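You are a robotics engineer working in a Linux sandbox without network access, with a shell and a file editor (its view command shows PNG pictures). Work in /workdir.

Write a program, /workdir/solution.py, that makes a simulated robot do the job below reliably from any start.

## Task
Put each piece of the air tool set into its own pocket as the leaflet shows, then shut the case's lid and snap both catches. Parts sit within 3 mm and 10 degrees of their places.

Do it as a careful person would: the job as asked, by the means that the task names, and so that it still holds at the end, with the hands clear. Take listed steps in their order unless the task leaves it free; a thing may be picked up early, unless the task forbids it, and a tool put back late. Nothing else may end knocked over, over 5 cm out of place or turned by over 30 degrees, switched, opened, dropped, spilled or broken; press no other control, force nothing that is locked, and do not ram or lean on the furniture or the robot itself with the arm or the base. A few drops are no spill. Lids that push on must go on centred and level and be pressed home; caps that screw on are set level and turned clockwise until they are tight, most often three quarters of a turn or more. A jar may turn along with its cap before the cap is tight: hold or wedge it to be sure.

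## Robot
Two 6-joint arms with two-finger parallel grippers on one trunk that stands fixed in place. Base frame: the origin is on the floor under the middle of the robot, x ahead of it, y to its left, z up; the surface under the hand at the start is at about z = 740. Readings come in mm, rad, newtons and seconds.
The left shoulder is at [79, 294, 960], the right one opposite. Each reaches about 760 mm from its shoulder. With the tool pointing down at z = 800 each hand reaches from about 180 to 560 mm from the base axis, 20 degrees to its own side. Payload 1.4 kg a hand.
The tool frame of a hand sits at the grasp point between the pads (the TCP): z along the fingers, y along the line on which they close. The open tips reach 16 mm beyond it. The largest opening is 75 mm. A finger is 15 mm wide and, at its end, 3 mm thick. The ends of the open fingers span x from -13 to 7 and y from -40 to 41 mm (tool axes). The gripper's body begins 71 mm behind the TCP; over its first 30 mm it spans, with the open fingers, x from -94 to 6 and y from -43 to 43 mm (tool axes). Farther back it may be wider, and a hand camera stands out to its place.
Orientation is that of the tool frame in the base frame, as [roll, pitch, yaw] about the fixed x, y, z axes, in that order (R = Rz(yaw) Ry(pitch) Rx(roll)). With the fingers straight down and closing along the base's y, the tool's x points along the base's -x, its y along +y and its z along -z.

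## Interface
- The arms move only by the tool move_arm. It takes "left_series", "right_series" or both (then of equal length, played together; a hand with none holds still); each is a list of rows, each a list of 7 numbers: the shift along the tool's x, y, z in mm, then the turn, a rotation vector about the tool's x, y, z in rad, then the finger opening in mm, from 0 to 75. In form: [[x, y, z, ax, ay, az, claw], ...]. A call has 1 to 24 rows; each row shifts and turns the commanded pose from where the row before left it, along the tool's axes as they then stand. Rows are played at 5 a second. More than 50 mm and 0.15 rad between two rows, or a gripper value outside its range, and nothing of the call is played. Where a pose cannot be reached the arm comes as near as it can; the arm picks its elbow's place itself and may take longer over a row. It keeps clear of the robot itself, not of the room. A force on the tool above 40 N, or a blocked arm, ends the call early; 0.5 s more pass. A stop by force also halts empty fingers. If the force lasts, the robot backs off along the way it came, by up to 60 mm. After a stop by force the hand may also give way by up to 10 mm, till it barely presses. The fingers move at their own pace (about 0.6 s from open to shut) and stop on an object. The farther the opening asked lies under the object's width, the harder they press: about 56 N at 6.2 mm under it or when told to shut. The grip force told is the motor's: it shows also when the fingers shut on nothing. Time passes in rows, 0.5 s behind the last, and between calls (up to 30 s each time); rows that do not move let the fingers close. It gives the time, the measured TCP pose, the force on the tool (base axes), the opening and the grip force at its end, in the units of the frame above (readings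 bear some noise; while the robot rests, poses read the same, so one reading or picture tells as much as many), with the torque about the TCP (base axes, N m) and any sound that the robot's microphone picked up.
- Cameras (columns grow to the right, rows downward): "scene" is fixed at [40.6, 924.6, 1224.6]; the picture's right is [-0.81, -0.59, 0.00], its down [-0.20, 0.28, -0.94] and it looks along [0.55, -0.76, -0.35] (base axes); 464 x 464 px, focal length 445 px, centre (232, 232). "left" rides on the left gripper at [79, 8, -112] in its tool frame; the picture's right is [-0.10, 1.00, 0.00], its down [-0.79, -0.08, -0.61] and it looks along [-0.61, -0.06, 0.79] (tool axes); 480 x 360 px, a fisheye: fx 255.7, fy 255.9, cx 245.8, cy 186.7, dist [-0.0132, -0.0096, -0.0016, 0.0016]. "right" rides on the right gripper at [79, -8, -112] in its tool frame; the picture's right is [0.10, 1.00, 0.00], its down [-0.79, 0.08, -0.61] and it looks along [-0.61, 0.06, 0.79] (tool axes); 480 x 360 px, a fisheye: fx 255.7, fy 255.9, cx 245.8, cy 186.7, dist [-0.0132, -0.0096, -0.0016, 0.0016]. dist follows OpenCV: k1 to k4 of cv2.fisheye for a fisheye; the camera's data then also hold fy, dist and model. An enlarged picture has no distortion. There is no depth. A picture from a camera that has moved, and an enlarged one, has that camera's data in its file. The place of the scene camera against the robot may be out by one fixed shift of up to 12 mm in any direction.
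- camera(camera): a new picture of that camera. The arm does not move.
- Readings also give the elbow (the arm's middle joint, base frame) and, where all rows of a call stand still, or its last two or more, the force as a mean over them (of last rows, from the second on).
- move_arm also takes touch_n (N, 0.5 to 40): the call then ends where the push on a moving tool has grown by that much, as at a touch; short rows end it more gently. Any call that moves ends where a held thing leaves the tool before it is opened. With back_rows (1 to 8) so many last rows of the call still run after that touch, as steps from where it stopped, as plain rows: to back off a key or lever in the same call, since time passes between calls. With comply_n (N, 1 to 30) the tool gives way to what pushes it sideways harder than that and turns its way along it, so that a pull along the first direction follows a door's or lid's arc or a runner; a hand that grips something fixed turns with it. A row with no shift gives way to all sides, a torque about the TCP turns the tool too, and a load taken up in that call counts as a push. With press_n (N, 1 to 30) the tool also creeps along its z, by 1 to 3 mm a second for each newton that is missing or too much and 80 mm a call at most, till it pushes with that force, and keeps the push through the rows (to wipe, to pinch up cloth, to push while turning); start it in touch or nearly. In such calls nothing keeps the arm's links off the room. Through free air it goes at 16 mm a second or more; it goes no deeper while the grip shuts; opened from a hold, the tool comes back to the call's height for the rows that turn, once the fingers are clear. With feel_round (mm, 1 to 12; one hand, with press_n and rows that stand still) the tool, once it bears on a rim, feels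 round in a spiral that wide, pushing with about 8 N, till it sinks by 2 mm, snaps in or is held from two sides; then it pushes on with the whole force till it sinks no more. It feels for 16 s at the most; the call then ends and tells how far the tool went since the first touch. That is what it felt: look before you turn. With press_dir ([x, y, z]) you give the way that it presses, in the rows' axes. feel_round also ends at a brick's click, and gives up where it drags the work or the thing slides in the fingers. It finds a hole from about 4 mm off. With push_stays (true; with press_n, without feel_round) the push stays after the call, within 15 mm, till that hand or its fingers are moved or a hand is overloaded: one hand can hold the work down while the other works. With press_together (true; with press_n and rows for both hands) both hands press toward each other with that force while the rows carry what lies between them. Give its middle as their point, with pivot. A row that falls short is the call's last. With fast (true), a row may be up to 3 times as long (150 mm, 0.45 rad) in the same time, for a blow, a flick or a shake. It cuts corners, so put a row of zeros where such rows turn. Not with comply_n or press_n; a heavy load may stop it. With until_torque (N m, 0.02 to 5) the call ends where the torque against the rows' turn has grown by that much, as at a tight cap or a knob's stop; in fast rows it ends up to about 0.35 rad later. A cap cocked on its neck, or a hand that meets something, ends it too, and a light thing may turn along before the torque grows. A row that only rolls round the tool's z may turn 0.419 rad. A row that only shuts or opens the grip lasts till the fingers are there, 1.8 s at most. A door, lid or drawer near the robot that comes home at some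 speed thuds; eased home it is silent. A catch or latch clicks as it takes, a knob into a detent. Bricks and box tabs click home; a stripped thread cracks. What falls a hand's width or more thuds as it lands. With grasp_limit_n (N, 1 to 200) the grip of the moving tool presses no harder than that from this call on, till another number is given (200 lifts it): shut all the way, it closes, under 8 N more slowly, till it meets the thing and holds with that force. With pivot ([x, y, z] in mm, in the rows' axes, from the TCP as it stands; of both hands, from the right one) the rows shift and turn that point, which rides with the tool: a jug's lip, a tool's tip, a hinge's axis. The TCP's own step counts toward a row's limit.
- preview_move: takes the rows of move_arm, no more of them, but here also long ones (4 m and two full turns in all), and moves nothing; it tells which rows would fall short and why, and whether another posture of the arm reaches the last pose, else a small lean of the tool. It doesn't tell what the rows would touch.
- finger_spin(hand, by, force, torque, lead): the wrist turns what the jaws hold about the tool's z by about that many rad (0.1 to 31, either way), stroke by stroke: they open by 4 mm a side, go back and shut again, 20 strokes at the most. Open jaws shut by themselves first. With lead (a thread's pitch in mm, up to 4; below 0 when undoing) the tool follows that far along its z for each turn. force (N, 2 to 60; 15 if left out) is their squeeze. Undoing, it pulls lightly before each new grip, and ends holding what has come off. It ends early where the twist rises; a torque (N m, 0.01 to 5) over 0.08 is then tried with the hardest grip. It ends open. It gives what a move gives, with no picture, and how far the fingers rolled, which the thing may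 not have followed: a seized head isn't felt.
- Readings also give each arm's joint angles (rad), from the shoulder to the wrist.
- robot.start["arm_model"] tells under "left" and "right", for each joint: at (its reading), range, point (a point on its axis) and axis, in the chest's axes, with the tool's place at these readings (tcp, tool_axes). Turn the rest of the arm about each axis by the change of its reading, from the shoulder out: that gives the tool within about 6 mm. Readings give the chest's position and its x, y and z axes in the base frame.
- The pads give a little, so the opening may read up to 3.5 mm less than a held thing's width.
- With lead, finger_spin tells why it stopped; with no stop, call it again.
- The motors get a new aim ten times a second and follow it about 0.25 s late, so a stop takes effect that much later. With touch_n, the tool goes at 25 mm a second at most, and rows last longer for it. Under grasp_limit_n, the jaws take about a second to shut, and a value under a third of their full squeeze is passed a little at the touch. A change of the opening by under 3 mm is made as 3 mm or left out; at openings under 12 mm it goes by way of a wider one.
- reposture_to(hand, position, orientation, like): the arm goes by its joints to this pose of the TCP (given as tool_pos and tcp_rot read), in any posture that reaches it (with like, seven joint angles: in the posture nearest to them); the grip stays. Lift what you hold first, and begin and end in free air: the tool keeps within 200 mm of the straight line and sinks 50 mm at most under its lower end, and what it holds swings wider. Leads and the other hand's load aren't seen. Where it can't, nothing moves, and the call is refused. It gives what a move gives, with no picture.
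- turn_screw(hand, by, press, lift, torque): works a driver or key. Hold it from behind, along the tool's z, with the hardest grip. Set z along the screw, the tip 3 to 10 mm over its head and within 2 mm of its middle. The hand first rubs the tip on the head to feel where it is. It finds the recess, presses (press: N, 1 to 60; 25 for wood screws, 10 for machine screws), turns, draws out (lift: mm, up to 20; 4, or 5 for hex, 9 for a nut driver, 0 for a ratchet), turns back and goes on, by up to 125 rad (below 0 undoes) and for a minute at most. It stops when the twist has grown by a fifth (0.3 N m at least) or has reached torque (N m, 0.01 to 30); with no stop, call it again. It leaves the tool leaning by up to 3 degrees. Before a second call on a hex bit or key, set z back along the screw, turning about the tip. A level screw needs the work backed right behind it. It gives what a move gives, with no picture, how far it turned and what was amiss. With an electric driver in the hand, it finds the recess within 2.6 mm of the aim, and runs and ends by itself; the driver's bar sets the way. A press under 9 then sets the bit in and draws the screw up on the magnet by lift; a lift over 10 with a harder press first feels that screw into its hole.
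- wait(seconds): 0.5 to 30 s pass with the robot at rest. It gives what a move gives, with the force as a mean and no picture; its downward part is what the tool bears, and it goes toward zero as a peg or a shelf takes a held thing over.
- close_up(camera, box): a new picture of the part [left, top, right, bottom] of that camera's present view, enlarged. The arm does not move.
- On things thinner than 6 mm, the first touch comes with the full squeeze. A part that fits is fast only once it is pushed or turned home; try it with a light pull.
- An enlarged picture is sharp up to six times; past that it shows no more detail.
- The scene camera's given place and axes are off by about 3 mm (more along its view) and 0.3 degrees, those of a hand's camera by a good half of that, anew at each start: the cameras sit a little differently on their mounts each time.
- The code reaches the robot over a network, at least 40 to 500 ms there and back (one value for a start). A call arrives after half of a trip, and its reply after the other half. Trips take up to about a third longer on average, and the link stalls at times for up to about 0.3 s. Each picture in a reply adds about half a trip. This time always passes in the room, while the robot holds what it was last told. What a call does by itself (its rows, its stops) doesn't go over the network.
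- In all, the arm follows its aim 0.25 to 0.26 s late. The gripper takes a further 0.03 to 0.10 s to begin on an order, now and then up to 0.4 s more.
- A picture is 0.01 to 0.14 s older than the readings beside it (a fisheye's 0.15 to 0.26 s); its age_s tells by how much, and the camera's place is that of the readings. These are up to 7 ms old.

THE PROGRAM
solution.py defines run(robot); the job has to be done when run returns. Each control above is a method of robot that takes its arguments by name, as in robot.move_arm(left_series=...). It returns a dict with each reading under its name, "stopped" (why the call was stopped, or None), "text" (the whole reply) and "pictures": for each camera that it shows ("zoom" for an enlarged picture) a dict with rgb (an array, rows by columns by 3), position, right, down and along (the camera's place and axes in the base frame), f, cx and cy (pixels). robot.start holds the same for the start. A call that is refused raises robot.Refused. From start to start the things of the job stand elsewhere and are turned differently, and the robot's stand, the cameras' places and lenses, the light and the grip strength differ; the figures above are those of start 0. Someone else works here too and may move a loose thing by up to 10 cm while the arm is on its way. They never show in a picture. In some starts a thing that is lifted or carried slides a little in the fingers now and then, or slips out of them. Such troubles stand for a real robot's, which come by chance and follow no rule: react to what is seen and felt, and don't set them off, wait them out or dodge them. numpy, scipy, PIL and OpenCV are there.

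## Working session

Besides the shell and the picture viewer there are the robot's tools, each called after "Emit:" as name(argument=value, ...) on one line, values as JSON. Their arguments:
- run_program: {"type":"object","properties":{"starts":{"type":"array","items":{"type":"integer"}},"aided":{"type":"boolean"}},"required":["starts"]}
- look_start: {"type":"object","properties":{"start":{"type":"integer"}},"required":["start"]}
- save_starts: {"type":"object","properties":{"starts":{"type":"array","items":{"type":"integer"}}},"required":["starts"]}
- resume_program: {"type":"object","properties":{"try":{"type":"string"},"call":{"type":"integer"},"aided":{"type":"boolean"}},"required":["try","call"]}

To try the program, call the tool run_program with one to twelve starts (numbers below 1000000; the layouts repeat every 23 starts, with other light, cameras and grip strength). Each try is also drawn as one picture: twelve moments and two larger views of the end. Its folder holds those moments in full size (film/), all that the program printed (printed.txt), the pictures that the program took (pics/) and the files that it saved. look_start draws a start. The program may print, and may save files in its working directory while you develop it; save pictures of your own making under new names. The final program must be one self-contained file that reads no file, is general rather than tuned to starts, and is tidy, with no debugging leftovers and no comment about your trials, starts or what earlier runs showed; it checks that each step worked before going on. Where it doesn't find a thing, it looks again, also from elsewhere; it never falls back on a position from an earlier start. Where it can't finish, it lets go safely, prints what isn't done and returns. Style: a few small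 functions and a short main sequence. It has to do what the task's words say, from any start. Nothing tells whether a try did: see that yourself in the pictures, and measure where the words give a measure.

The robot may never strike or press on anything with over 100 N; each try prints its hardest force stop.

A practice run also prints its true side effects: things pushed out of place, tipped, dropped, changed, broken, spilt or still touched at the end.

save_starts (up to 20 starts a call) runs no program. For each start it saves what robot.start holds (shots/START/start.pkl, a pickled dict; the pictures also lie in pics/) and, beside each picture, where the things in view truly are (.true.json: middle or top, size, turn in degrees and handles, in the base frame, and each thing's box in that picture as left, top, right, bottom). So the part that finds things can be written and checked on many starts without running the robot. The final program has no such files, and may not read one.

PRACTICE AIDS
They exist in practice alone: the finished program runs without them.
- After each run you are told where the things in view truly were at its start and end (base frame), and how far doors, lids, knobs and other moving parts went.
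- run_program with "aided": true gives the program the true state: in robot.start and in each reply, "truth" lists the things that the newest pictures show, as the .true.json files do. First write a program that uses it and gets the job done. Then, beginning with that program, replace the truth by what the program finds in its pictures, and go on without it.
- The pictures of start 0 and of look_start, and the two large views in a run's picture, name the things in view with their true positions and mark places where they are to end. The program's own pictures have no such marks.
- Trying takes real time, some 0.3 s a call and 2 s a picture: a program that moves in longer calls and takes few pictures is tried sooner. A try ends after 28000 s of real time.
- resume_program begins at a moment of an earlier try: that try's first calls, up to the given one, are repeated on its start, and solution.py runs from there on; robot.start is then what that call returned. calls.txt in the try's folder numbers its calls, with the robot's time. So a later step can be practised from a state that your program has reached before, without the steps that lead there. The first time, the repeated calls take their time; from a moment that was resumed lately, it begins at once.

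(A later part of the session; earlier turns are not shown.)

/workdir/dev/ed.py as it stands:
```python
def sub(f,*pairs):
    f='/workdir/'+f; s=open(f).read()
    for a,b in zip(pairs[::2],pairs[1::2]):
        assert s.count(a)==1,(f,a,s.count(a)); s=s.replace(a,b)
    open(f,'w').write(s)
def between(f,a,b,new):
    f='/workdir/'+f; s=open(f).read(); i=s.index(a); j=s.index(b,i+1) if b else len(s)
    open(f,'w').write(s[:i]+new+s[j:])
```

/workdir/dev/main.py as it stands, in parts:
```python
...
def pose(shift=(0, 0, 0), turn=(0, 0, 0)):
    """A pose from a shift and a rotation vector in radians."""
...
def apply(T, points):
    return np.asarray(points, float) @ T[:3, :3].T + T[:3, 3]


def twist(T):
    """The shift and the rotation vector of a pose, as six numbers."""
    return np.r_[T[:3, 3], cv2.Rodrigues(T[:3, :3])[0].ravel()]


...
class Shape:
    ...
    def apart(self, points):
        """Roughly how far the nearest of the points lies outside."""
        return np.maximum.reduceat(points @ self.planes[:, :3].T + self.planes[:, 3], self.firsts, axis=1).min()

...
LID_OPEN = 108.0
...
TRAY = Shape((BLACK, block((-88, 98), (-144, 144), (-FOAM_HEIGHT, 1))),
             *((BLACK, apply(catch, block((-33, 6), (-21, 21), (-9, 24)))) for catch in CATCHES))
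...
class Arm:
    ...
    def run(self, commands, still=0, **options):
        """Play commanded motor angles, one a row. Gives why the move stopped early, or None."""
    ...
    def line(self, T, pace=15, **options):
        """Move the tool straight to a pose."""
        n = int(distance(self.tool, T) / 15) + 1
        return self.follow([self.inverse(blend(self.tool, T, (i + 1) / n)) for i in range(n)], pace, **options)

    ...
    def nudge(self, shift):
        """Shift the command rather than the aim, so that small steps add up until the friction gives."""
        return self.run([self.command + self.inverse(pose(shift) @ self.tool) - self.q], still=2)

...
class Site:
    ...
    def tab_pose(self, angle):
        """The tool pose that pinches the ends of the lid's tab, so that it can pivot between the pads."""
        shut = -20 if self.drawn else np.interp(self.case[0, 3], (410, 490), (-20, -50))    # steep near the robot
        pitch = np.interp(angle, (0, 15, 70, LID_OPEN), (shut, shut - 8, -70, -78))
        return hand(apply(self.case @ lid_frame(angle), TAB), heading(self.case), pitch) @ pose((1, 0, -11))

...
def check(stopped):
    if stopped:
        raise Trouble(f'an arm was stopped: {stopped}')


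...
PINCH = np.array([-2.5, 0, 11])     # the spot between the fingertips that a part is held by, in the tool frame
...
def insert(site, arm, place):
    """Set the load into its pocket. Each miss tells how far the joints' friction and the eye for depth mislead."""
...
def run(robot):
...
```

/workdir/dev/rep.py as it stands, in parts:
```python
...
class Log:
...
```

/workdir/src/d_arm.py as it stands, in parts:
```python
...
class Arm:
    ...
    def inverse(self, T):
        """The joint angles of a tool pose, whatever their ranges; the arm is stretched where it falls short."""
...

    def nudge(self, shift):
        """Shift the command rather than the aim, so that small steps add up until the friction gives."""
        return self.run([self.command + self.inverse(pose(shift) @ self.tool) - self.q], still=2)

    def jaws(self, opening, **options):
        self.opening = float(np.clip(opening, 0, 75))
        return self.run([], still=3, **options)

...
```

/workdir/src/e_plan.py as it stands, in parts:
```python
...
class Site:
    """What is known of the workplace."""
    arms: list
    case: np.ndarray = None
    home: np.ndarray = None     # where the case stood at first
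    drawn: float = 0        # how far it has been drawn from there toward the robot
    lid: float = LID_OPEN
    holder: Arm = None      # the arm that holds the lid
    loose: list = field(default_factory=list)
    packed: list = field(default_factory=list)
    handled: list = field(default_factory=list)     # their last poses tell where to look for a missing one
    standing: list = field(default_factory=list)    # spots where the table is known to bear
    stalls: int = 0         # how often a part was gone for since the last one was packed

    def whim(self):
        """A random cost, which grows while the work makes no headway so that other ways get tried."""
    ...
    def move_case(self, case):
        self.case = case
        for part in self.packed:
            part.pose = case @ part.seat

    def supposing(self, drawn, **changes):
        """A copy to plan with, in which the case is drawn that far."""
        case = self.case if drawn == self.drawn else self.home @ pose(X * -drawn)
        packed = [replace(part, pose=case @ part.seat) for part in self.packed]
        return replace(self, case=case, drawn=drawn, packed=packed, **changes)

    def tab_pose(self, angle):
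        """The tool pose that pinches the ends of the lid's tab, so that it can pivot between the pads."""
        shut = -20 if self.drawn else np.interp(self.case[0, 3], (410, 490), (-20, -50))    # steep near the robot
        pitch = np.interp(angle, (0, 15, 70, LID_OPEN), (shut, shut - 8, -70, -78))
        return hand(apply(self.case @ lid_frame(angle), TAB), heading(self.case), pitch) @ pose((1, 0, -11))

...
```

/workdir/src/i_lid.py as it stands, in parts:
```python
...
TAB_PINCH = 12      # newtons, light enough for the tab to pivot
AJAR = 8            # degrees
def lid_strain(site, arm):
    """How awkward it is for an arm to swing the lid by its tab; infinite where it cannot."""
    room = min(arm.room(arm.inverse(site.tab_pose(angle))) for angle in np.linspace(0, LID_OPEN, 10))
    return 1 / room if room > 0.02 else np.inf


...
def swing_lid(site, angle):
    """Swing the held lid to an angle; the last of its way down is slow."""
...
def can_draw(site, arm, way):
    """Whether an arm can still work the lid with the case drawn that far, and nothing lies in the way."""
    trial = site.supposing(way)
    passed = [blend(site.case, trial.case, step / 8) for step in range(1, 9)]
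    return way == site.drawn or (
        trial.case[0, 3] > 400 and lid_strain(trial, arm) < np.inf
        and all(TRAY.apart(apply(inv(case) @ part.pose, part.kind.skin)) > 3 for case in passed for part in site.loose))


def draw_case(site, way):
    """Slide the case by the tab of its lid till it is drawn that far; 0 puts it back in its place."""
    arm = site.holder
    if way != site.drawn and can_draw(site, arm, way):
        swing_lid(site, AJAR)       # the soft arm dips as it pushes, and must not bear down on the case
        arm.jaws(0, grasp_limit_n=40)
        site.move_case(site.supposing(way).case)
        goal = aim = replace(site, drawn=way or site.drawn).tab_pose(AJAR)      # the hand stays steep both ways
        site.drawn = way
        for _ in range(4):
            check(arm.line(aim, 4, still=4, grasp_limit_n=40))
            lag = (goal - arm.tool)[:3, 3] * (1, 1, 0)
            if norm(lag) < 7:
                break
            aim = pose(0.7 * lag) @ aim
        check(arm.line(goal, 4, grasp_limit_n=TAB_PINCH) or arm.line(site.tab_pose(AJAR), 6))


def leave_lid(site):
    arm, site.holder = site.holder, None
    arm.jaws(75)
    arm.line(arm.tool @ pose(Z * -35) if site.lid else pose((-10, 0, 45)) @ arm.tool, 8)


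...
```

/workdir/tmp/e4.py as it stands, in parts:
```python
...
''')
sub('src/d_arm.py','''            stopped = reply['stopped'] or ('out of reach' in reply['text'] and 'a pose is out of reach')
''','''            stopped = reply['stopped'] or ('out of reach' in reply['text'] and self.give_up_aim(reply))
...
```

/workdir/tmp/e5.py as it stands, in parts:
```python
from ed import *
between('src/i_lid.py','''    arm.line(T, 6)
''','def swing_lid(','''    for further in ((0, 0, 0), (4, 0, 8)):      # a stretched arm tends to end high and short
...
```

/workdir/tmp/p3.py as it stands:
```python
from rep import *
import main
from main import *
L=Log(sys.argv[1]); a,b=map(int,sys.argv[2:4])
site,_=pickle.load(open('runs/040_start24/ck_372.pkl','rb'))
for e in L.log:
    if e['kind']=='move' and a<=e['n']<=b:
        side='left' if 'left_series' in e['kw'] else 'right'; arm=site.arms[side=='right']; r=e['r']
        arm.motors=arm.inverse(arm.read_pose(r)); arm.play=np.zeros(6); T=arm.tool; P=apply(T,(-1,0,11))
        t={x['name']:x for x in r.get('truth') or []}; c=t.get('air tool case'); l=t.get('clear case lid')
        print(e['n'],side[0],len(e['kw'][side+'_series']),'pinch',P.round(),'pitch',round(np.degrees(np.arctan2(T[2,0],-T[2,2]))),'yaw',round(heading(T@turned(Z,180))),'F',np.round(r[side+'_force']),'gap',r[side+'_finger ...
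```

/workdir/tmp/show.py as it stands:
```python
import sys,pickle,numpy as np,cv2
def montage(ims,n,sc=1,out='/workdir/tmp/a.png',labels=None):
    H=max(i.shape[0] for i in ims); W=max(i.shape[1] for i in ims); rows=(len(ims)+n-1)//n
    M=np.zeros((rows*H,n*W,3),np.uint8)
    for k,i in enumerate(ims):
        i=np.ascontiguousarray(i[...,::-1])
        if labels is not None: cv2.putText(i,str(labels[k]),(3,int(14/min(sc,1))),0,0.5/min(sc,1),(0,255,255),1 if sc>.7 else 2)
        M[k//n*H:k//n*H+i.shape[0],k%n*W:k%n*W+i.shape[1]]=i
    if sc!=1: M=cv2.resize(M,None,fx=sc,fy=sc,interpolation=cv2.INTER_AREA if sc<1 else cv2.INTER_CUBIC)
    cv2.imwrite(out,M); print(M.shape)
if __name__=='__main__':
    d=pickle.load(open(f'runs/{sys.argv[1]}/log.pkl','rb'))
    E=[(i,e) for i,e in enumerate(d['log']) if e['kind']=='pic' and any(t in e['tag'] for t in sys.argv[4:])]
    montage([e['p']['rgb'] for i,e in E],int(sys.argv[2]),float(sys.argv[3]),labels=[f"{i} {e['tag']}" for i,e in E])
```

View /workdir/runs/044_start24/film.png

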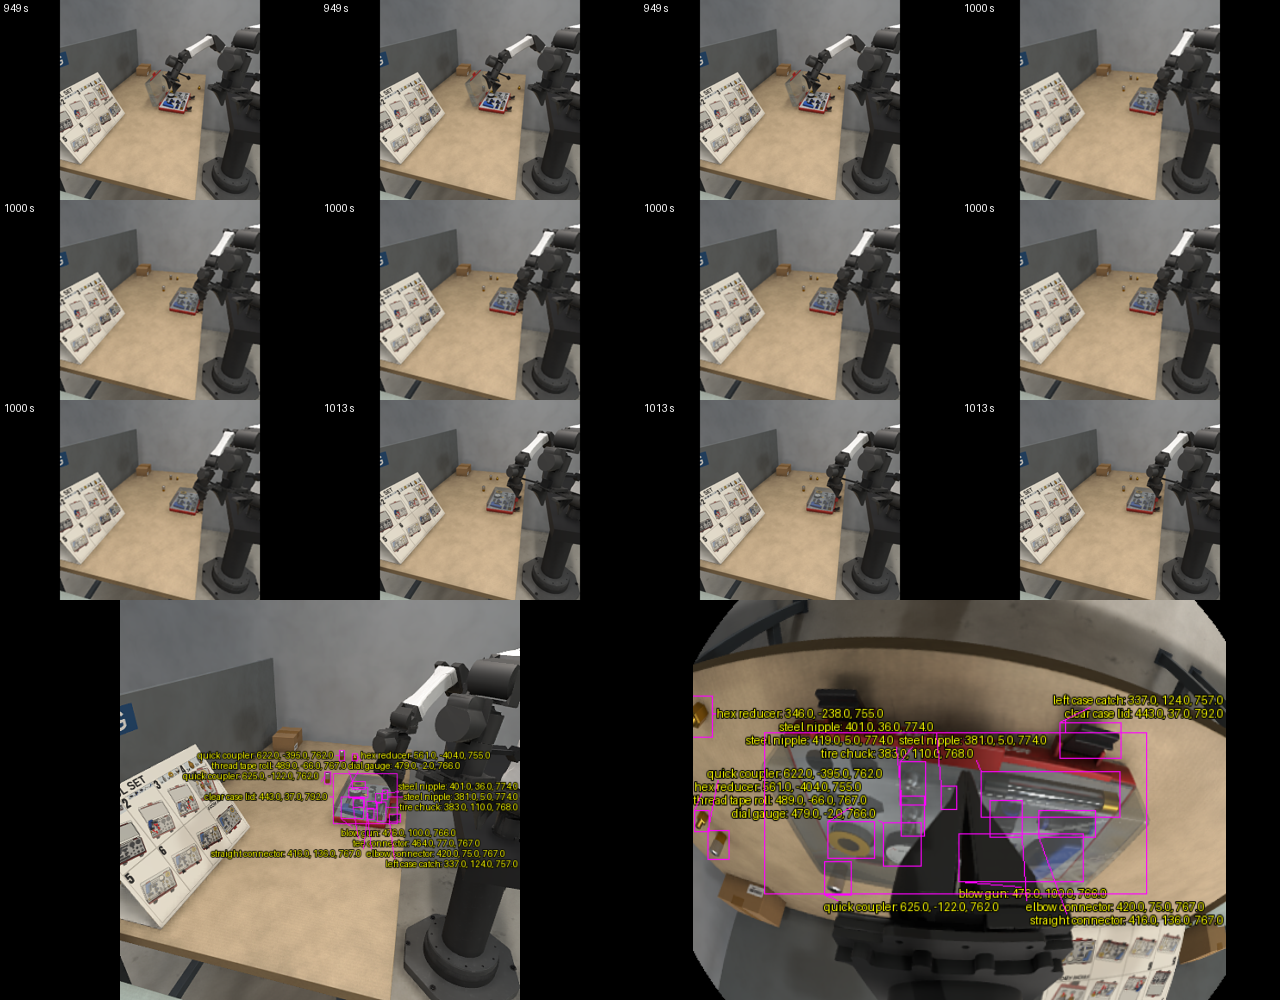

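```bash
cd /workdir && cat > tmp/e1.py <<'EOF'
import sys; sys.path.insert(0,'dev')
from ed import *
sub('src/i_lid.py','''        goal = aim = replace(site, drawn=way or site.drawn).tab_pose(AJAR)      # the hand stays steep both ways
        site.drawn = way
        for _ in range(4):
            check(arm.line(aim, 4, still=4, grasp_limit_n=40))
            lag = (goal - arm.tool)[:3, 3] * (1, 1, 0)
            if norm(lag) < 7:
                break
            aim = pose(0.7 * lag) @ aim
        check(arm.line(goal, 4, grasp_limit_n=TAB_PINCH) or arm.line(site.tab_pose(AJAR), 6))
''','''        site.drawn = way
        goal = site.tab_pose(AJAR)
        check(way and arm.line(goal, 4, still=2))
        for _ in range(20):
            lag = apply(goal, PINCH) - apply(arm.tool, PINCH)
            if norm(lag[:2]) < 6:
                break
            check(arm.nudge(np.clip(0.7 * lag, -10, 10)))
        check(arm.run(list(np.linspace(arm.command, arm.motors, 12)), still=1))       # ease the push off
        check(arm.line(goal, 6, grasp_limit_n=TAB_PINCH))
''')
EOF
./py tmp/e1.py; python3 build.py dev t_draw; grep -n "PINCH =\|^TAB\|^LID\|CATCHES" src/*.py | head; sed -n '/^def lid_frame/,/^$/p' src/b_models.py; grep -n -A12 "^LID = " src/b_models.py
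```

```text
1972 lines
src/a_base.py:19:TABLE = 740.0
src/b_models.py:119:LID_OPEN = 108.0
src/b_models.py:120:TAB, TAB_WIDTH = np.array([-192, 0, 15]), 50      # where the lid's tab is pinched, in the lid's frame
src/b_models.py:121:CATCHES = [pose((-95.3, y, -15)) for y in (85, -85)]
src/b_models.py:137:             *((BLACK, apply(catch, block((-33, 6), (-21, 21), (-9, 24)))) for catch in CATCHES))
src/b_models.py:138:LID = Shape((GREY, block((-177, 0), (-142, 142), (0, 36))))
src/e_plan.py:78:        boxes += [(self.case @ catch, *box) for catch in CATCHES
src/g_grasp.py:4:PINCH = np.array([-2.5, 0, 11])     # the spot between the fingertips that a part is held by, in the tool frame
src/i_lid.py:4:TAB_PINCH = 12      # newtons, light enough for the tab to pivot
src/j_main.py:180:             *((f'snap the {arm.side} catch', snap, arm, catch) for arm, catch in zip(site.arms, CATCHES))]
def lid_frame(angle):
    """The lid in the case's frame; shut, it has the case's axes, with the origin on the hinge."""
    return HINGE @ turned(Y, angle)

138:LID = Shape((GREY, block((-177, 0), (-142, 142), (0, 36))))
139-
140-
141-def foam_edges():
142-    """Points, tangents and normals along the foam's edges; the normals point into the foam."""
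143-    rows = []
144-    for index, outline in enumerate(FOAM_OUTLINES):
145-        inward = np.sign(cv2.contourArea(outline.astype(np.float32), True)) * (-1 if index else 1)
146-        for a, b in zip(outline, np.roll(outline, -1, 0)):
147-            n, (tx, ty) = int(norm(b - a) / 2) + 1, unit(b - a)
148-            rows += [[(*(a + (b - a) * (i + 0.5) / n), 0), (tx, ty, 0), (-ty * inward, tx * inward, 0)]
149-                     for i in range(n)]
150-    return tuple(np.array(rows).transpose(1, 0, 2))
```

Emit:
resume_program(try="041_start24", call=450, aided=true)

```text
start 24: the program ran to its end; ended at 1023 s after 35 calls; force stops 0; side effects: none; picture: runs/045_start24/film.png
truly, at the start (base frame, mm): blow gun middle [652.0, 335.0, 751.0], turned 128.0 degrees; dial gauge middle [663.0, -10.0, 752.0], turned -78.0 degrees; thread tape roll middle [521.0, -217.0, 749.0], turned -163.0 degrees; tire chuck middle [369.0, 268.0, 749.0], turned -107.0 degrees; quick coupler middle [625.0, -122.0, 762.0], turned 101.0 degrees; hex reducer middle [561.0, -404.0, 755.0], turned -12.0 degrees; quick coupler middle [622.0, -395.0, 762.0], turned -26.0 degrees; hex reducer middle [346.0, -238.0, 755.0], turned 37.0 degrees; steel nipple middle [605.0, -195.0, 760.0], turned -5.0 degrees; steel nipple middle [354.0, 47.0, 760.0], turned 75.0 degrees; steel nipple middle [373.0, -100.0, 760.0], turned -105.0 degrees; tee connector middle [652.0, 494.0, 748.0], turned -143.0 degrees; elbow connector middle [446.0, 402.0, 748.0], turned -1.0 degrees; straight connector middle [492.0, 334.0, 748.0], turned -88.0 degrees; left case catch middle [396.0, 135.0, 757.0], turned to 60.0 degrees (shut 0.0, open 60.0); air tool case middle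 [502.0, 50.0, 752.0], turned -90.0 degrees
truly, at the end (base frame, mm): blow gun middle [511.0, 107.0, 766.0], turned -91.0 degrees; dial gauge middle [515.0, 4.0, 766.0], turned -91.0 degrees; thread tape roll middle [523.0, -59.0, 767.0], turned -135.0 degrees; tire chuck middle [419.0, 118.0, 768.0], turned -91.0 degrees; quick coupler middle [625.0, -122.0, 762.0], turned 101.0 degrees; hex reducer middle [561.0, -404.0, 755.0], turned -12.0 degrees; quick coupler middle [622.0, -395.0, 762.0], turned -26.0 degrees; hex reducer middle [346.0, -238.0, 755.0], turned 37.0 degrees; steel nipple middle [416.0, 12.0, 774.0], turned 26.0 degrees; steel nipple middle [455.0, 11.0, 774.0], turned 28.0 degrees; steel nipple middle [436.0, 43.0, 774.0], turned -30.0 degrees; tee connector middle [499.0, 84.0, 767.0], turned -91.0 degrees; elbow connector middle [455.0, 81.0, 767.0], turned -91.0 degrees; straight connector middle [452.0, 143.0, 768.0], turned -90.0 degrees; clear case lid middle [478.0, 44.0, 792.0], turned to -0.0 degrees (shut 0.0, open 108.0); left case catch middle [374.0, 131.0, 757.0], turned to 60.0 degrees (shut 0.0, open 60.0)
truly, parts that move: left case catch turns from 0 (shut) to 60 (open) degrees: 60 at the start, 60 to 60 on the way, 60 at the end; clear case lid turns from 0 (shut) to 108 (open) degrees: 108 at the start, -0 to 108 on the way, -0 at the end; right case catch turns from 0 (shut) to 60 (open) degrees: 60 at the start, 60 to 60 on the way, 60 at the end
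main.Trouble: an arm was stopped: stopped in row 7 (right hand): the held thing left the tool; the commanded pose is now the measured one
real 72.25 cpu 2.44 calls 407 pics 1
```

```bash
cd /workdir && ./py tmp/p3.py 045_start24 381 500; sed -n 112,138p src/b_models.py; grep -n "FINGER\b\|^FINGER\|^PALM" src/b_models.py
```

```text
381 r 3 pinch [404.  69. 811.] pitch -54 yaw 2 F [-2. -2.  2.] gap 49.7 ([491.0, 44.0], -92.0) [497.0, 44.0, 805.0]
382 r 24 pinch [383.  70. 821.] pitch -43 yaw -1 F [ 5.  0. -3.] gap 49.7 ([470.0, 43.0], -93.0) [478.0, 42.0, 810.0]
383 r 23 pinch [358.  69. 818.] pitch -31 yaw -2 F [ 3. -2. -0.] gap 49.7 ([445.0, 42.0], -94.0) [453.0, 41.0, 809.0]
384 r 3 pinch [351.  69. 810.] pitch -31 yaw -2 F [ 7.  0. -0.] gap 49.7 ([441.0, 42.0], -94.0) [447.0, 41.0, 805.0]
385 r 3 pinch [342.  68. 803.] pitch -31 yaw -3 F [ 7.  2. -2.] gap 49.7 ([433.0, 41.0], -95.0) [438.0, 41.0, 802.0]
386 r 3 pinch [333.  68. 802.] pitch -31 yaw -3 F [ 9.  3. -2.] gap 49.7 ([424.0, 41.0], -95.0) [428.0, 40.0, 801.0]
387 r 3 pinch [323.  67. 803.] pitch -30 yaw -3 F [ 9.  4. -2.] gap 49.7 ([414.0, 40.0], -95.0) [418.0, 39.0, 802.0]
388 r 13 pinch [325.  68. 804.] pitch -31 yaw -3 F [ 1.  0. -1.] gap 49.7 ([413.0, 40.0], -95.0) [417.0, 39.0, 802.0]
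389 r 10 pinch [328.  67. 810.] pitch -25 yaw -2 F [-2. -2. -1.] gap 49.9 ([413.0, 40.0], -95.0) [419.0, 39.0, 805.0]
390 r 17 pinch [326.  67. 795.] pitch -22 yaw 0 F [-1.  1.  2.] gap 50.2 ([413.0, 40.0], -95.0) [416.0, 39.0, 798.0]
391 r 6 pinch [326.  68. 807.] pitch -25 yaw 0 F [ 2.  0. -2.] gap 50.1 ([413.0, 40.0], -95.0) [418.0, 39.0, 803.0]
392 r 3 pinch [326.  68. 807.] pitch -25 yaw -1 F [ 2.  2. -3.] gap 49.7 ([413.0, 40.0], -95.0) [418.0, 39.0, 803.0]
393 r 3 pinch [329.  67. 809.] pitch -24 yaw -1 F [-3. -2. -2.] gap 49.7 ([413.0, 40.0], -95.0) [418.0, 39.0, 804.0]
394 r 3 pinch [329.  67. 810.] pitch -23 yaw -1 F [-7. -6.  0.] gap 49.7 ([413.0, 40.0], -95.0) [419.0, 39.0, 805.0]
395 r 3 pinch [331.  66. 803.] pitch -21 yaw 0 F [-7. -6.  1.] gap 49.5 ([415.0, 39.0], -94.0) [419.0, 39.0, 802.0]
396 r 3 pinch [332.  65. 803.] pitch -20 yaw 1 F [-8. -4.  1.] gap 49.7 ([416.0, 39.0], -94.0) [421.0, 39.0, 802.0]
397 r 3 pinch [336.  63. 803.] pitch -18 yaw 3 F [-9. -4.  1.] gap 49.4 ([420.0, 39.0], -93.0) [424.0, 39.0, 802.0]
398 r 3 pinch [340.  61. 805.] pitch -17 yaw 4 F [-10.  -4.   0.] gap 49.3 ([423.0, 39.0], -92.0) [427.0, 38.0, 802.0]
399 r 3 pinch [344.  62. 807.] pitch -16 yaw 4 F [-11.  -5.   2.] gap 49.4 ([426.0, 39.0], -91.0) [431.0, 39.0, 803.0]
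400 r 3 pinch [352.  64. 809.] pitch -16 yaw 5 F [-12.  -5.   3.] gap 49.4 ([433.0, 40.0], -91.0) [438.0, 40.0, 804.0]
401 r 3 pinch [369.  65. 805.] pitch -17 yaw 5 F [-11.  -4.   2.] gap 49.4 ([452.0, 42.0], -91.0) [457.0, 42.0, 802.0]
402 r 3 pinch [374.  66. 807.] pitch -16 yaw 6 F [-12.  -5.   2.] gap 49.4 ([456.0, 43.0], -91.0) [461.0, 42.0, 803.0]
403 r 3 pinch [389.  67. 805.] pitch -16 yaw 6 F [-15. -10.   0.] gap 49.3 ([471.0, 43.0], -91.0) [475.0, 43.0, 803.0]
404 r 3 pinch [392.  68. 807.] pitch -16 yaw 6 F [-12.  -5.   2.] gap 49.4 ([473.0, 44.0], -91.0) [478.0, 44.0, 804.0]
405 r 3 pinch [397.  69. 808.] pitch -16 yaw 6 F [-14.  -4.   3.] gap 49.3 ([477.0, 44.0], -91.0) [483.0, 44.0, 804.0]
406 r 13 pinch [395.  68. 809.] pitch -15 yaw 6 F [1. 1. 0.] gap 49.3 ([478.0, 44.0], -91.0) [483.0, 44.0, 804.0]
407 r 24 pinch [400.  76. 806.] pitch -21 yaw 7 F [ 2.  3. -0.] gap 32.6 ([478.0, 44.0], -91.0) [478.0, 44.0, 792.0]
def both_fingers(points, gap):
    return [(points + Y * gap / 2) * (1, side, 1) for side in (1, -1)]


# The case, in its own frame: the origin is the middle of the foam's top, x points to the hinge and y to the left.
FOAM_HEIGHT = 24.0
HINGE = pose((90.3, 0, 0))
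LID_OPEN = 108.0
TAB, TAB_WIDTH = np.array([-192, 0, 15]), 50      # where the lid's tab is pinched, in the lid's frame
CATCHES = [pose((-95.3, y, -15)) for y in (85, -85)]
FOAM_OUTLINES = [np.array(outline, float) for outline in (
    [(81.8, 138), (81.8, -138), (-81.7, -138), (-81.7, 138)],
    [(68.6, 108.9), (68.6, 63.2), (64.6, 63.2), (64.6, 0.4), (49, 0.4), (49, 63.2), (45, 63.2), (45, 68.7),
     (5.6, 80.3), (-8.6, 104.1), (-8.6, 127.2), (53.7, 113.5)],
    [(35.4, 66.2), (35.4, 16.3), (16.6, 16.3), (16.6, 31.8), (1.2, 31.8), (1.2, 50.7), (16.6, 50.7), (16.6, 66.2)],
    [(-8.3, 53.8), (-8.3, 19.3), (-27.2, 19.3), (-27.2, 34.9), (-42.6, 34.9), (-42.6, 53.8)],
    [(-20.2, 123.1), (-20.2, 73.3), (-39.1, 73.3), (-39.1, 123.1)],
    [(-51.4, 128.1), (-51.4, 17.3), (-71.7, 17.3), (-71.7, 128.1)],
    [*circle(26.2, (45.9, -37.8), 23, -164.6, 164.6), (-0.7, -30.8), (-0.7, -44.7)],
    circle(25.25, (45.8, -101.8)),
    *(circle(8.05, centre) for centre in ((-43.6, -1.8), (-24.6, -32.8), (-62.5, -32.8))),
    *(circle(12.75, (x, -71.85), 6) for x in (-11.7, -58.5)),
    *(circle(12.65, (x, -111.9)) for x in (-11.7, -58.5)))]

TRAY = Shape((BLACK, block((-88, 98), (-144, 144), (-FOAM_HEIGHT, 1))),
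             *((BLACK, apply(catch, block((-33, 6), (-21, 21), (-9, 24)))) for catch in CATCHES))
LID = Shape((GREY, block((-177, 0), (-142, 142), (0, 36))))
99:FINGER = [np.vstack([block(xs, (0, thick), [z]) for xs, thick, z in levels]) for levels in (
103:PALM = [block((-96, 6), (-43, 43), (-92, -71)), block((-96, -76), (-15, 15), (-110, -90)),
106:BULK = np.vstack([*PALM, FINGER[2] + Y * 30, -(FINGER[2] + Y * 30) * (-1, 1, -1)])
107:FINGER_SKIN = np.vstack([skin(solid, step) for solid, step in zip(FINGER, (4, 8, 12))])
108:PALM_SKIN = np.vstack([skin(solid, 14) for solid in PALM])
```

```bash
cd /workdir && cat > tmp/e1.py <<'EOF'
import sys; sys.path.insert(0,'dev')
from ed import *
between('src/i_lid.py','def draw_case(site, way):','def leave_lid','''def draw_case(site, way):
    """Slide the case by the tab of its lid till it is drawn that far; 0 puts it back in its place."""
    arm = site.holder
    if way == site.drawn or not can_draw(site, arm, way):
        return
    swing_lid(site, AJAR)       # the soft arm dips as it pushes, and must not bear down on the case
    arm.jaws(0, grasp_limit_n=40)
    trial = replace(site.supposing(way), drawn=max(way, site.drawn))        # the hand stays steep both ways
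    site.drawn, goal = trial.drawn, trial.tab_pose(AJAR)
    check(way and arm.line(goal, 4, still=2))
    for _ in range(20):
        lag, twisted = apply(goal, PINCH) - apply(arm.tool, PINCH), twist(inv(arm.tool) @ goal)[3:] * (1, 0, 1)
        if norm(lag[:2]) > 6:
            check(arm.nudge(np.clip(0.7 * lag, -10, 10), 0.7 * twisted))
    check(arm.run(list(np.linspace(arm.command, arm.motors, 12)), still=1))     # ease the push off
    site.drawn = way
    site.move_case(trial.case)
    check(arm.line(site.tab_pose(AJAR), 6, grasp_limit_n=TAB_PINCH))


''')
sub('src/i_lid.py','''    return way == site.drawn or (
        trial.case[0, 3] > 400 and lid_strain(trial, arm) < np.inf
        and all(TRAY.apart(apply(inv(case) @ part.pose, part.kind.skin)) > 3 for case in passed for part in site.loose))''','''    return way == site.drawn or (
        trial.case[0, 3] > 400 and lid_strain(trial, arm) < np.inf
        and all(TRAY.apart(apply(inv(case) @ part.pose, part.kind.skin)) > 3 for case in passed for part in site.loose))''')
sub('src/d_arm.py','''    def nudge(self, shift):
        """Shift the command rather than the aim, so that small steps add up until the friction gives."""
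        return self.run([self.command + self.inverse(pose(shift) @ self.tool) - self.q], still=2)''','''    def nudge(self, shift, turn=(0, 0, 0)):
        """Shift the command rather than the aim, so that small steps add up until the friction gives."""
        return self.run([self.command + self.inverse(pose(shift) @ self.tool @ pose(turn=turn)) - self.q], still=2)''')
sub('src/e_plan.py','@ pose((1, 0, -11))','@ pose((1, 0, -9.5))')
EOF
./py tmp/e1.py; sed -n '/^def draw_case/,/^def open_lid/p' src/i_lid.py; sed -i "s/'yaw',round/'roll',round(np.degrees(np.arcsin(T[2,1]))),'yaw',round/" tmp/p3.py; ./py tmp/p3.py 045_start24 398 500; python3 build.py dev t_draw
```

```text
def draw_case(site, way):
    """Slide the case by the tab of its lid till it is drawn that far; 0 puts it back in its place."""
    arm = site.holder
    if way == site.drawn or not can_draw(site, arm, way):
        return
    swing_lid(site, AJAR)       # the soft arm dips as it pushes, and must not bear down on the case
    arm.jaws(0, grasp_limit_n=40)
    trial = replace(site.supposing(way), drawn=max(way, site.drawn))        # the hand stays steep both ways
    site.drawn, goal = trial.drawn, trial.tab_pose(AJAR)
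    check(way and arm.line(goal, 4, still=2))
    for _ in range(20):
        lag, twisted = apply(goal, PINCH) - apply(arm.tool, PINCH), twist(inv(arm.tool) @ goal)[3:] * (1, 0, 1)
        if norm(lag[:2]) > 6:
            check(arm.nudge(np.clip(0.7 * lag, -10, 10), 0.7 * twisted))
    check(arm.run(list(np.linspace(arm.command, arm.motors, 12)), still=1))     # ease the push off
    site.drawn = way
    site.move_case(trial.case)
    check(arm.line(site.tab_pose(AJAR), 6, grasp_limit_n=TAB_PINCH))


def leave_lid(site):
    arm, site.holder = site.holder, None
    arm.jaws(75)
    arm.line(arm.tool @ pose(Z * -35) if site.lid else pose((-10, 0, 45)) @ arm.tool, 8)


def open_lid(site):
398 r 3 pinch [340.  61. 805.] pitch -17 roll -3 yaw 4 F [-10.  -4.   0.] gap 49.3 ([423.0, 39.0], -92.0) [427.0, 38.0, 802.0]
399 r 3 pinch [344.  62. 807.] pitch -16 roll -4 yaw 4 F [-11.  -5.   2.] gap 49.4 ([426.0, 39.0], -91.0) [431.0, 39.0, 803.0]
400 r 3 pinch [352.  64. 809.] pitch -16 roll -4 yaw 5 F [-12.  -5.   3.] gap 49.4 ([433.0, 40.0], -91.0) [438.0, 40.0, 804.0]
401 r 3 pinch [369.  65. 805.] pitch -17 roll -5 yaw 5 F [-11.  -4.   2.] gap 49.4 ([452.0, 42.0], -91.0) [457.0, 42.0, 802.0]
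402 r 3 pinch [374.  66. 807.] pitch -16 roll -5 yaw 6 F [-12.  -5.   2.] gap 49.4 ([456.0, 43.0], -91.0) [461.0, 42.0, 803.0]
403 r 3 pinch [389.  67. 805.] pitch -16 roll -5 yaw 6 F [-15. -10.   0.] gap 49.3 ([471.0, 43.0], -91.0) [475.0, 43.0, 803.0]
404 r 3 pinch [392.  68. 807.] pitch -16 roll -5 yaw 6 F [-12.  -5.   2.] gap 49.4 ([473.0, 44.0], -91.0) [478.0, 44.0, 804.0]
405 r 3 pinch [397.  69. 808.] pitch -16 roll -5 yaw 6 F [-14.  -4.   3.] gap 49.3 ([477.0, 44.0], -91.0) [483.0, 44.0, 804.0]
406 r 13 pinch [395.  68. 809.] pitch -15 roll -6 yaw 6 F [1. 1. 0.] gap 49.3 ([478.0, 44.0], -91.0) [483.0, 44.0, 804.0]
407 r 24 pinch [400.  76. 806.] pitch -21 roll -5 yaw 7 F [ 2.  3. -0.] gap 32.6 ([478.0, 44.0], -91.0) [478.0, 44.0, 792.0]
1973 lines
```

Emit:
resume_program(try="041_start24", call=450, aided=true)

```text
start 24: the program ran to its end; ended at 1031 s after 37 calls; force stops 0; side effects: none; picture: runs/046_start24/film.png
truly, at the start (base frame, mm): blow gun middle [652.0, 335.0, 751.0], turned 128.0 degrees; dial gauge middle [663.0, -10.0, 752.0], turned -78.0 degrees; thread tape roll middle [521.0, -217.0, 749.0], turned -163.0 degrees; tire chuck middle [369.0, 268.0, 749.0], turned -107.0 degrees; quick coupler middle [625.0, -122.0, 762.0], turned 101.0 degrees; hex reducer middle [561.0, -404.0, 755.0], turned -12.0 degrees; quick coupler middle [622.0, -395.0, 762.0], turned -26.0 degrees; hex reducer middle [346.0, -238.0, 755.0], turned 37.0 degrees; steel nipple middle [605.0, -195.0, 760.0], turned -5.0 degrees; steel nipple middle [354.0, 47.0, 760.0], turned 75.0 degrees; steel nipple middle [373.0, -100.0, 760.0], turned -105.0 degrees; tee connector middle [652.0, 494.0, 748.0], turned -143.0 degrees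; elbow connector middle [446.0, 402.0, 748.0], turned -1.0 degrees; straight connector middle [492.0, 334.0, 748.0], turned -88.0 degrees; left case catch middle [396.0, 135.0, 757.0], turned to 60.0 degrees (shut 0.0, open 60.0); air tool case middle [502.0, 50.0, 752.0], turned -90.0 degrees
truly, at the end (base frame, mm): blow gun middle [523.0, 100.0, 766.0], turned -92.0 degrees; dial gauge middle [525.0, -1.0, 766.0], turned -92.0 degrees; thread tape roll middle [533.0, -65.0, 767.0], turned -137.0 degrees; tire chuck middle [432.0, 115.0, 768.0], turned -93.0 degrees; quick coupler middle [625.0, -122.0, 762.0], turned 101.0 degrees; hex reducer middle [561.0, -404.0, 755.0], turned -12.0 degrees; quick coupler middle [622.0, -395.0, 762.0], turned -26.0 degrees; hex reducer middle [346.0, -238.0, 755.0], turned 37.0 degrees; steel nipple middle [425.0, 9.0, 774.0], turned 26.0 degrees; steel nipple middle [464.0, 7.0, 774.0], turned 28.0 degrees; steel nipple middle [446.0, 40.0, 774.0], turned -33.0 degrees; tee connector middle [511.0, 78.0, 767.0], turned -93.0 degrees; elbow connector middle [466.0, 78.0, 767.0], turned -93.0 degrees; straight connector middle [464.0, 140.0, 768.0], turned -92.0 degrees; clear case lid middle [488.0, 40.0, 792.0], turned to -0.0 degrees (shut 0.0, open 108.0); air tool case middle [487.0, 40.0, 752.0], turned -92.0 degrees
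truly, parts that move: left case catch turns from 0 (shut) to 60 (open) degrees: 60 at the start, 60 to 60 on the way, 60 at the end; clear case lid turns from 0 (shut) to 108 (open) degrees: 108 at the start, 0 to 108 on the way, -0 at the end; right case catch turns from 0 (shut) to 60 (open) degrees: 60 at the start, 60 to 60 on the way, 60 at the end
main.Trouble: an arm was stopped: stopped in row 9 (right hand): the held thing left the tool; the commanded pose is now the measured one
real 78.33 cpu 1.84 calls 409 pics 1
```

```bash
cd /workdir && ./py tmp/p3.py 046_start24 376 500; ./py - <<'EOF'
from rep import *
L=Log('046_start24')
for e in L.log:
    if e['kind']=='move' and e['n']>=408:
        print(e['n'],np.round(e['kw']['right_series'],3)[:12], e['r']['text'])
EOF
```

```text
376 r 10 pinch [668.  71. 951.] pitch -79 roll 0 yaw 0 F [-6. -3. -0.] gap 74.8 ([491.0, 44.0], -92.0) [639.0, 39.0, 843.0]
377 r 3 pinch [668.  72. 943.] pitch -78 roll 0 yaw 1 F [-2. -2.  1.] gap 74.8 ([491.0, 44.0], -92.0) [639.0, 39.0, 843.0]
378 r 3 pinch [669.  70. 941.] pitch -78 roll 0 yaw 2 F [0. 0. 1.] gap 49.7 ([491.0, 44.0], -92.0) [640.0, 40.0, 844.0]
379 r 24 pinch [428.  69. 867.] pitch -61 roll -1 yaw 2 F [ 0. -1.  2.] gap 49.7 ([491.0, 44.0], -92.0) [514.0, 44.0, 831.0]
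380 r 7 pinch [406.  68. 811.] pitch -55 roll -1 yaw 2 F [-2. -2.  2.] gap 49.9 ([491.0, 44.0], -92.0) [497.0, 44.0, 806.0]
381 r 3 pinch [406.  68. 811.] pitch -55 roll -1 yaw 2 F [-2. -2.  2.] gap 49.7 ([491.0, 44.0], -92.0) [497.0, 44.0, 806.0]
382 r 24 pinch [389.  71. 822.] pitch -44 roll 1 yaw -2 F [ 5.  0. -3.] gap 49.7 ([472.0, 44.0], -94.0) [481.0, 43.0, 811.0]
383 r 24 pinch [361.  70. 819.] pitch -32 roll 2 yaw -3 F [ 3. -3. -1.] gap 49.7 ([446.0, 43.0], -95.0) [454.0, 42.0, 810.0]
384 r 3 pinch [356.  70. 813.] pitch -32 roll 2 yaw -2 F [ 6. -0.  2.] gap 49.7 ([443.0, 43.0], -94.0) [450.0, 42.0, 807.0]
385 r 3 pinch [348.  69. 806.] pitch -32 roll 1 yaw -1 F [ 6. -1.  1.] gap 49.4 ([437.0, 43.0], -94.0) [442.0, 43.0, 803.0]
386 r 3 pinch [339.  69. 802.] pitch -32 roll 1 yaw 0 F [ 8.  0. -2.] gap 49.4 ([429.0, 43.0], -94.0) [433.0, 43.0, 801.0]
387 r 3 pinch [328.  69. 798.] pitch -31 roll 0 yaw 0 F [ 9.  3. -3.] gap 49.7 ([418.0, 44.0], -94.0) [422.0, 44.0, 799.0]
388 r 3 pinch [317.  68. 800.] pitch -30 roll 0 yaw 2 F [ 6.  0. -3.] gap 49.7 ([406.0, 46.0], -93.0) [410.0, 46.0, 800.0]
389 r 13 pinch [319.  70. 801.] pitch -31 roll 0 yaw 1 F [ 1.  1. -2.] gap 49.7 ([406.0, 46.0], -93.0) [410.0, 46.0, 801.0]
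390 r 8 pinch [323.  69. 808.] pitch -24 roll 0 yaw 1 F [-3. -2. -0.] gap 49.9 ([406.0, 46.0], -93.0) [411.0, 46.0, 804.0]
391 r 13 pinch [321.  69. 799.] pitch -22 roll 0 yaw 1 F [-5. -3.  3.] gap 49.9 ([406.0, 46.0], -93.0) [410.0, 46.0, 800.0]
392 r 6 pinch [320.  70. 801.] pitch -23 roll 0 yaw 1 F [ 2.  2. -4.] gap 49.9 ([406.0, 46.0], -93.0) [410.0, 46.0, 800.0]
393 r 3 pinch [320.  70. 801.] pitch -23 roll 0 yaw 1 F [ 4.  4. -4.] gap 49.7 ([406.0, 46.0], -93.0) [410.0, 46.0, 801.0]
394 r 3 pinch [323.  69. 805.] pitch -22 roll 0 yaw 1 F [-3. -0. -2.] gap 49.7 ([406.0, 46.0], -93.0) [411.0, 46.0, 802.0]
395 r 3 pinch [324.  68. 808.] pitch -21 roll 0 yaw 1 F [-6. -4. -1.] gap 49.7 ([406.0, 46.0], -92.0) [412.0, 45.0, 804.0]
396 r 3 pinch [327.  67. 808.] pitch -20 roll 0 yaw 2 F [-8. -4.  0.] gap 49.5 ([409.0, 45.0], -91.0) [414.0, 45.0, 804.0]
397 r 3 pinch [330.  65. 808.] pitch -19 roll -1 yaw 3 F [-10.  -5.   2.] gap 49.7 ([412.0, 45.0], -91.0) [417.0, 45.0, 804.0]
398 r 3 pinch [333.  66. 809.] pitch -19 roll -1 yaw 3 F [-12.  -6.   4.] gap 49.7 ([414.0, 46.0], -91.0) [420.0, 46.0, 805.0]
399 r 3 pinch [338.  67. 809.] pitch -18 roll -1 yaw 3 F [-13.  -4.   6.] gap 49.7 ([419.0, 46.0], -91.0) [425.0, 46.0, 805.0]
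400 r 3 pinch [360.  65. 803.] pitch -20 roll -1 yaw 2 F [-8.  1.  4.] gap 49.7 ([443.0, 43.0], -92.0) [447.0, 43.0, 802.0]
401 r 3 pinch [363.  66. 805.] pitch -19 roll -1 yaw 2 F [-14.  -4.   5.] gap 49.7 ([445.0, 43.0], -92.0) [449.0, 43.0, 803.0]
402 r 3 pinch [378.  64. 802.] pitch -20 roll -1 yaw 1 F [-10.  -2.   4.] gap 49.7 ([461.0, 40.0], -92.0) [465.0, 40.0, 802.0]
403 r 3 pinch [381.  65. 805.] pitch -19 roll -1 yaw 1 F [-14.  -4.   5.] gap 49.7 ([463.0, 40.0], -93.0) [468.0, 40.0, 804.0]
404 r 3 pinch [396.  63. 803.] pitch -19 roll 0 yaw 1 F [-10.  -2.   4.] gap 49.7 ([478.0, 39.0], -92.0) [483.0, 39.0, 802.0]
405 r 3 pinch [404.  65. 801.] pitch -19 roll -1 yaw 1 F [-9. -2.  4.] gap 49.7 ([487.0, 40.0], -93.0) [491.0, 39.0, 801.0]
406 r 13 pinch [403.  65. 803.] pitch -19 roll -1 yaw 1 F [-1. -0. -2.] gap 49.7 ([487.0, 40.0], -93.0) [492.0, 39.0, 802.0]
407 r 24 pinch [398.  67. 785.] pitch -39 roll -4 yaw 7 F [ 3.  5. -3.] gap 50.1 ([487.0, 40.0], -93.0) [488.0, 40.0, 792.0]
408 r 12 pinch [397.  66. 798.] pitch -53 roll -2 yaw 4 F [ 1.  3. -2.] gap 49.8 ([487.0, 40.0], -93.0) [490.0, 40.0, 798.0]
409 r 24 pinch [438.  67. 877.] pitch -61 roll -1 yaw 2 F [ 0. -0. -1.] gap 27.9 ([487.0, 40.0], -92.0) [488.0, 40.0, 792.0]
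408 [[ 0.1 -0.2 -0.4  0.  -0.   0.   0. ]
 [ 0.1 -0.3 -0.5  0.  -0.   0.   0. ]
 [ 0.1 -0.3 -0.6  0.  -0.   0.   0. ]
 [ 0.1 -0.4 -0.7  0.  -0.   0.   0. ]
 [ 0.1 -0.5 -0.7  0.  -0.   0.   0. ]
 [ 0.1 -0.6 -0.8  0.  -0.   0.   0. ]
 [ 0.1 -0.7 -0.9  0.  -0.   0.   0. ]
 [ 0.1 -0.8 -1.   0.  -0.   0.   0. ]
 [ 0.  -0.8 -1.1  0.  -0.   0.   0. ]
 [ 0.  -0.9 -1.2  0.  -0.   0.   0. ]
 [-0.  -0.7 -0.8  0.  -0.   0.   0. ]
 [-0.  -0.3 -0.4  0.  -0.   0.   0. ]] time: 1027.6
left_tool_pos: [206.7, 497.2, 1002.2]
left_tcp_rot: [-3.133, 0.237, -2.278]
left_force: [-0.3, -0.3, 0.7]
left_torque: [0.01, -0.01, 0.02]
left_finger_gap: 74.9
left_grip_force: 0.1
left_joint angles: [-0.937, -0.147, 0.0, 1.857, 1.196, 1.545, -0.072]
left_elbow: [49.0, 284.9, 1220.7]
right_tool_pos: [394.1, 36.4, 802.0]
right_tcp_rot: [-2.953, 0.885, -2.979]
right_force: [1.3, 3.1, -1.9]
right_torque: [-0.02, 0.11, -0.02]
right_finger_gap: 49.8
right_grip_force: 12.0
right_joint angles: [0.988, 0.691, 0.0, 1.812, 0.094, 2.327, 0.695]
right_elbow: [163.8, -143.1, 1163.0]
right joints allow a turn about the tool's z of: [1.396, -2.793]
chest position: [-0.1, -0.1, 960.1]
chest axes: [[1.0, 0.0, 0.0], [0.0, 1.0, 0.0], [0.0, 0.0, 1.0]]
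409 [[  4.8  -2.7  -1.1   0.    0.   -0.    0. ]
 [ -7.2   0.3  -1.9  -0.   -0.    0.    0. ]
 [-11.    0.1  -2.7   0.   -0.    0.    0. ]
 [-11.6  -1.1  -1.7   0.   -0.    0.    0. ]
 [-17.3  -2.2   0.6   0.   -0.    0.    0. ]
 [-11.5  -1.   -1.4   0.   -0.    0.    0. ]
 [-11.6  -0.8  -0.1   0.   -0.    0.    0. ]
 [-11.6  -0.9   0.3   0.   -0.    0.    0. ]
 [-11.5  -0.6   1.7   0.   -0.    0.    0. ]
 [-11.3  -0.5   2.   -0.   -0.    0.    0. ]
 [-10.9   1.    3.6  -0.   -0.    0.    0. ]
 [ -9.9   0.1   4.9  -0.   -0.    0.    0. ]] time: 1030.9
left_tool_pos: [206.7, 497.3, 1002.1]
left_tcp_rot: [-3.133, 0.237, -2.278]
left_force: [-0.2, 0.5, 0.0]
left_torque: [-0.01, 0.0, -0.01]
left_finger_gap: 74.9
left_grip_force: 0.1
left_joint angles: [-0.937, -0.147, 0.0, 1.857, 1.196, 1.546, -0.072]
left_elbow: [49.0, 284.9, 1220.7]
right_tool_pos: [433.7, 37.1, 877.5]
right_tcp_rot: [-2.94, 1.035, -2.983]
right_force: [0.2, -0.1, -0.8]
right_torque: [0.07, -0.05, -0.04]
right_finger_gap: 27.9
right_grip_force: 0.0
right_joint angles: [0.948, 0.581, 0.0, 1.761, 0.065, 2.402, 0.567]
right_elbow: [156.1, -166.0, 1180.9]
right joints allow a turn about the tool's z of: [1.396, -2.618]
chest position: [-0.1, -0.1, 960.1]
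chest axes: [[1.0, 0.0, 0.0], [0.0, 1.0, 0.0], [0.0, 0.0, 1.0]]
heard: thud
stopped in row 9 (right hand): the held thing left the tool; the commanded pose is now the measured one
```

```bash
cd /workdir && cat > tmp/e1.py <<'EOF'
import sys; sys.path.insert(0,'dev')
from ed import *
between('src/i_lid.py','def draw_case(site, way):','def open_lid','''def draw_case(site, way):
    """Slide the case by the tab of its lid till it is drawn that far; 0 puts it back in its place."""
    arm, trial = site.holder, replace(site.supposing(way), steep=True)
    if way == site.drawn or not can_draw(site, arm, way):
        return
    swing_lid(site, AJAR)       # the soft arm dips as it pushes, and must not bear down on the case
    arm.jaws(0, grasp_limit_n=40)
    site.drawn, site.steep, goal = max(way, site.drawn), True, trial.tab_pose(AJAR)
    check(way and arm.line(goal, 4, still=2))
    for _ in range(20):
        lag, twisted = apply(goal, PINCH) - apply(arm.tool, PINCH), twist(inv(arm.tool) @ goal)[3:] * (1, 0, 1)
        if norm(lag[:2]) > 6:
            check(arm.nudge(np.clip(0.7 * lag, -10, 10), 0.7 * twisted))
    check(arm.run(list(np.linspace(arm.command, arm.motors, 12)), still=1))     # ease the push off
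    site.drawn = way
    site.move_case(trial.case)
    check(arm.line(goal, 6, grasp_limit_n=TAB_PINCH))


def leave_lid(site):
    arm, site.holder, site.steep = site.holder, None, bool(site.drawn)
    arm.jaws(75)
    arm.line(arm.tool @ pose(Z * -35) if site.lid else pose((-10, 0, 45)) @ arm.tool, 8)


''')
sub('src/e_plan.py','''    lid: float = LID_OPEN
''','''    steep: bool = False     # whether the hand on the lid points down, as it has to for sliding the case
    lid: float = LID_OPEN
''')
sub('src/e_plan.py',"drawn=drawn, packed=packed, **changes)","drawn=drawn, steep=self.steep or drawn > 0, packed=packed, **changes)")
sub('src/e_plan.py',"shut = -20 if self.drawn else","shut = -20 if self.steep else")
EOF
./py tmp/e1.py; python3 build.py dev t_draw; awk 'length>120' src/*.py
```

```text
1973 lines
```

Emit:
resume_program(try="041_start24", call=450, aided=true)

```text
start 24: the program ran to its end; ended at 1083 s after 56 calls; force stops 0; side effects: kit lid is still touched; picture: runs/047_start24/film.png
truly, at the start (base frame, mm): blow gun middle [652.0, 335.0, 751.0], turned 128.0 degrees; dial gauge middle [663.0, -10.0, 752.0], turned -78.0 degrees; thread tape roll middle [521.0, -217.0, 749.0], turned -163.0 degrees; tire chuck middle [369.0, 268.0, 749.0], turned -107.0 degrees; quick coupler middle [625.0, -122.0, 762.0], turned 101.0 degrees; hex reducer middle [561.0, -404.0, 755.0], turned -12.0 degrees; quick coupler middle [622.0, -395.0, 762.0], turned -26.0 degrees; hex reducer middle [346.0, -238.0, 755.0], turned 37.0 degrees; steel nipple middle [605.0, -195.0, 760.0], turned -5.0 degrees; steel nipple middle [354.0, 47.0, 760.0], turned 75.0 degrees; steel nipple middle [373.0, -100.0, 760.0], turned -105.0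 degrees; tee connector middle [652.0, 494.0, 748.0], turned -143.0 degrees; elbow connector middle [446.0, 402.0, 748.0], turned -1.0 degrees; straight connector middle [492.0, 334.0, 748.0], turned -88.0 degrees; left case catch middle [396.0, 135.0, 757.0], turned to 60.0 degrees (shut 0.0, open 60.0); air tool case middle [502.0, 50.0, 752.0], turned -90.0 degrees
truly, at the end (base frame, mm): blow gun middle [475.0, 103.0, 766.0], turned -91.0 degrees; dial gauge middle [480.0, 2.0, 766.0], turned -91.0 degrees; thread tape roll middle [490.0, -61.0, 767.0], turned -134.0 degrees; tire chuck middle [384.0, 115.0, 768.0], turned -91.0 degrees; quick coupler middle [625.0, -122.0, 762.0], turned 101.0 degrees; hex reducer middle [561.0, -404.0, 755.0], turned -12.0 degrees; quick coupler middle [622.0, -395.0, 762.0], turned -26.0 degrees; hex reducer middle [346.0, -238.0, 755.0], turned 37.0 degrees; steel nipple middle [380.0, 9.0, 774.0], turned 27.0 degrees; steel nipple middle [419.0, 8.0, 774.0], turned 30.0 degrees; steel nipple middle [400.0, 40.0, 774.0], turned -31.0 degrees; tee connector middle [464.0, 81.0, 767.0], turned -91.0 degrees; elbow connector middle [420.0, 79.0, 767.0], turned -91.0 degrees; straight connector middle [416.0, 140.0, 767.0], turned -91.0 degrees; left case catch middle [335.0, 127.0, 757.0], turned to 60.0 degrees (shut 0.0, open 60.0); clear case lid middle [446.0, 41.0, 806.0], turned to 8.7 degrees (shut 0.0, open 108.0)
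truly, parts that move: left case catch turns from 0 (shut) to 60 (open) degrees: 60 at the start, 60 to 60 on the way, 60 at the end; clear case lid turns from 0 (shut) to 108 (open) degrees: 108 at the start, 3.2 to 108 on the way, 8.7 at the end; right case catch turns from 0 (shut) to 60 (open) degrees: 60 at the start, 60 to 60 on the way, 60 at the end
main.Trouble: an arm was stopped: a pose is out of reach
real 114.11 cpu 4.12 calls 428 pics 3
```

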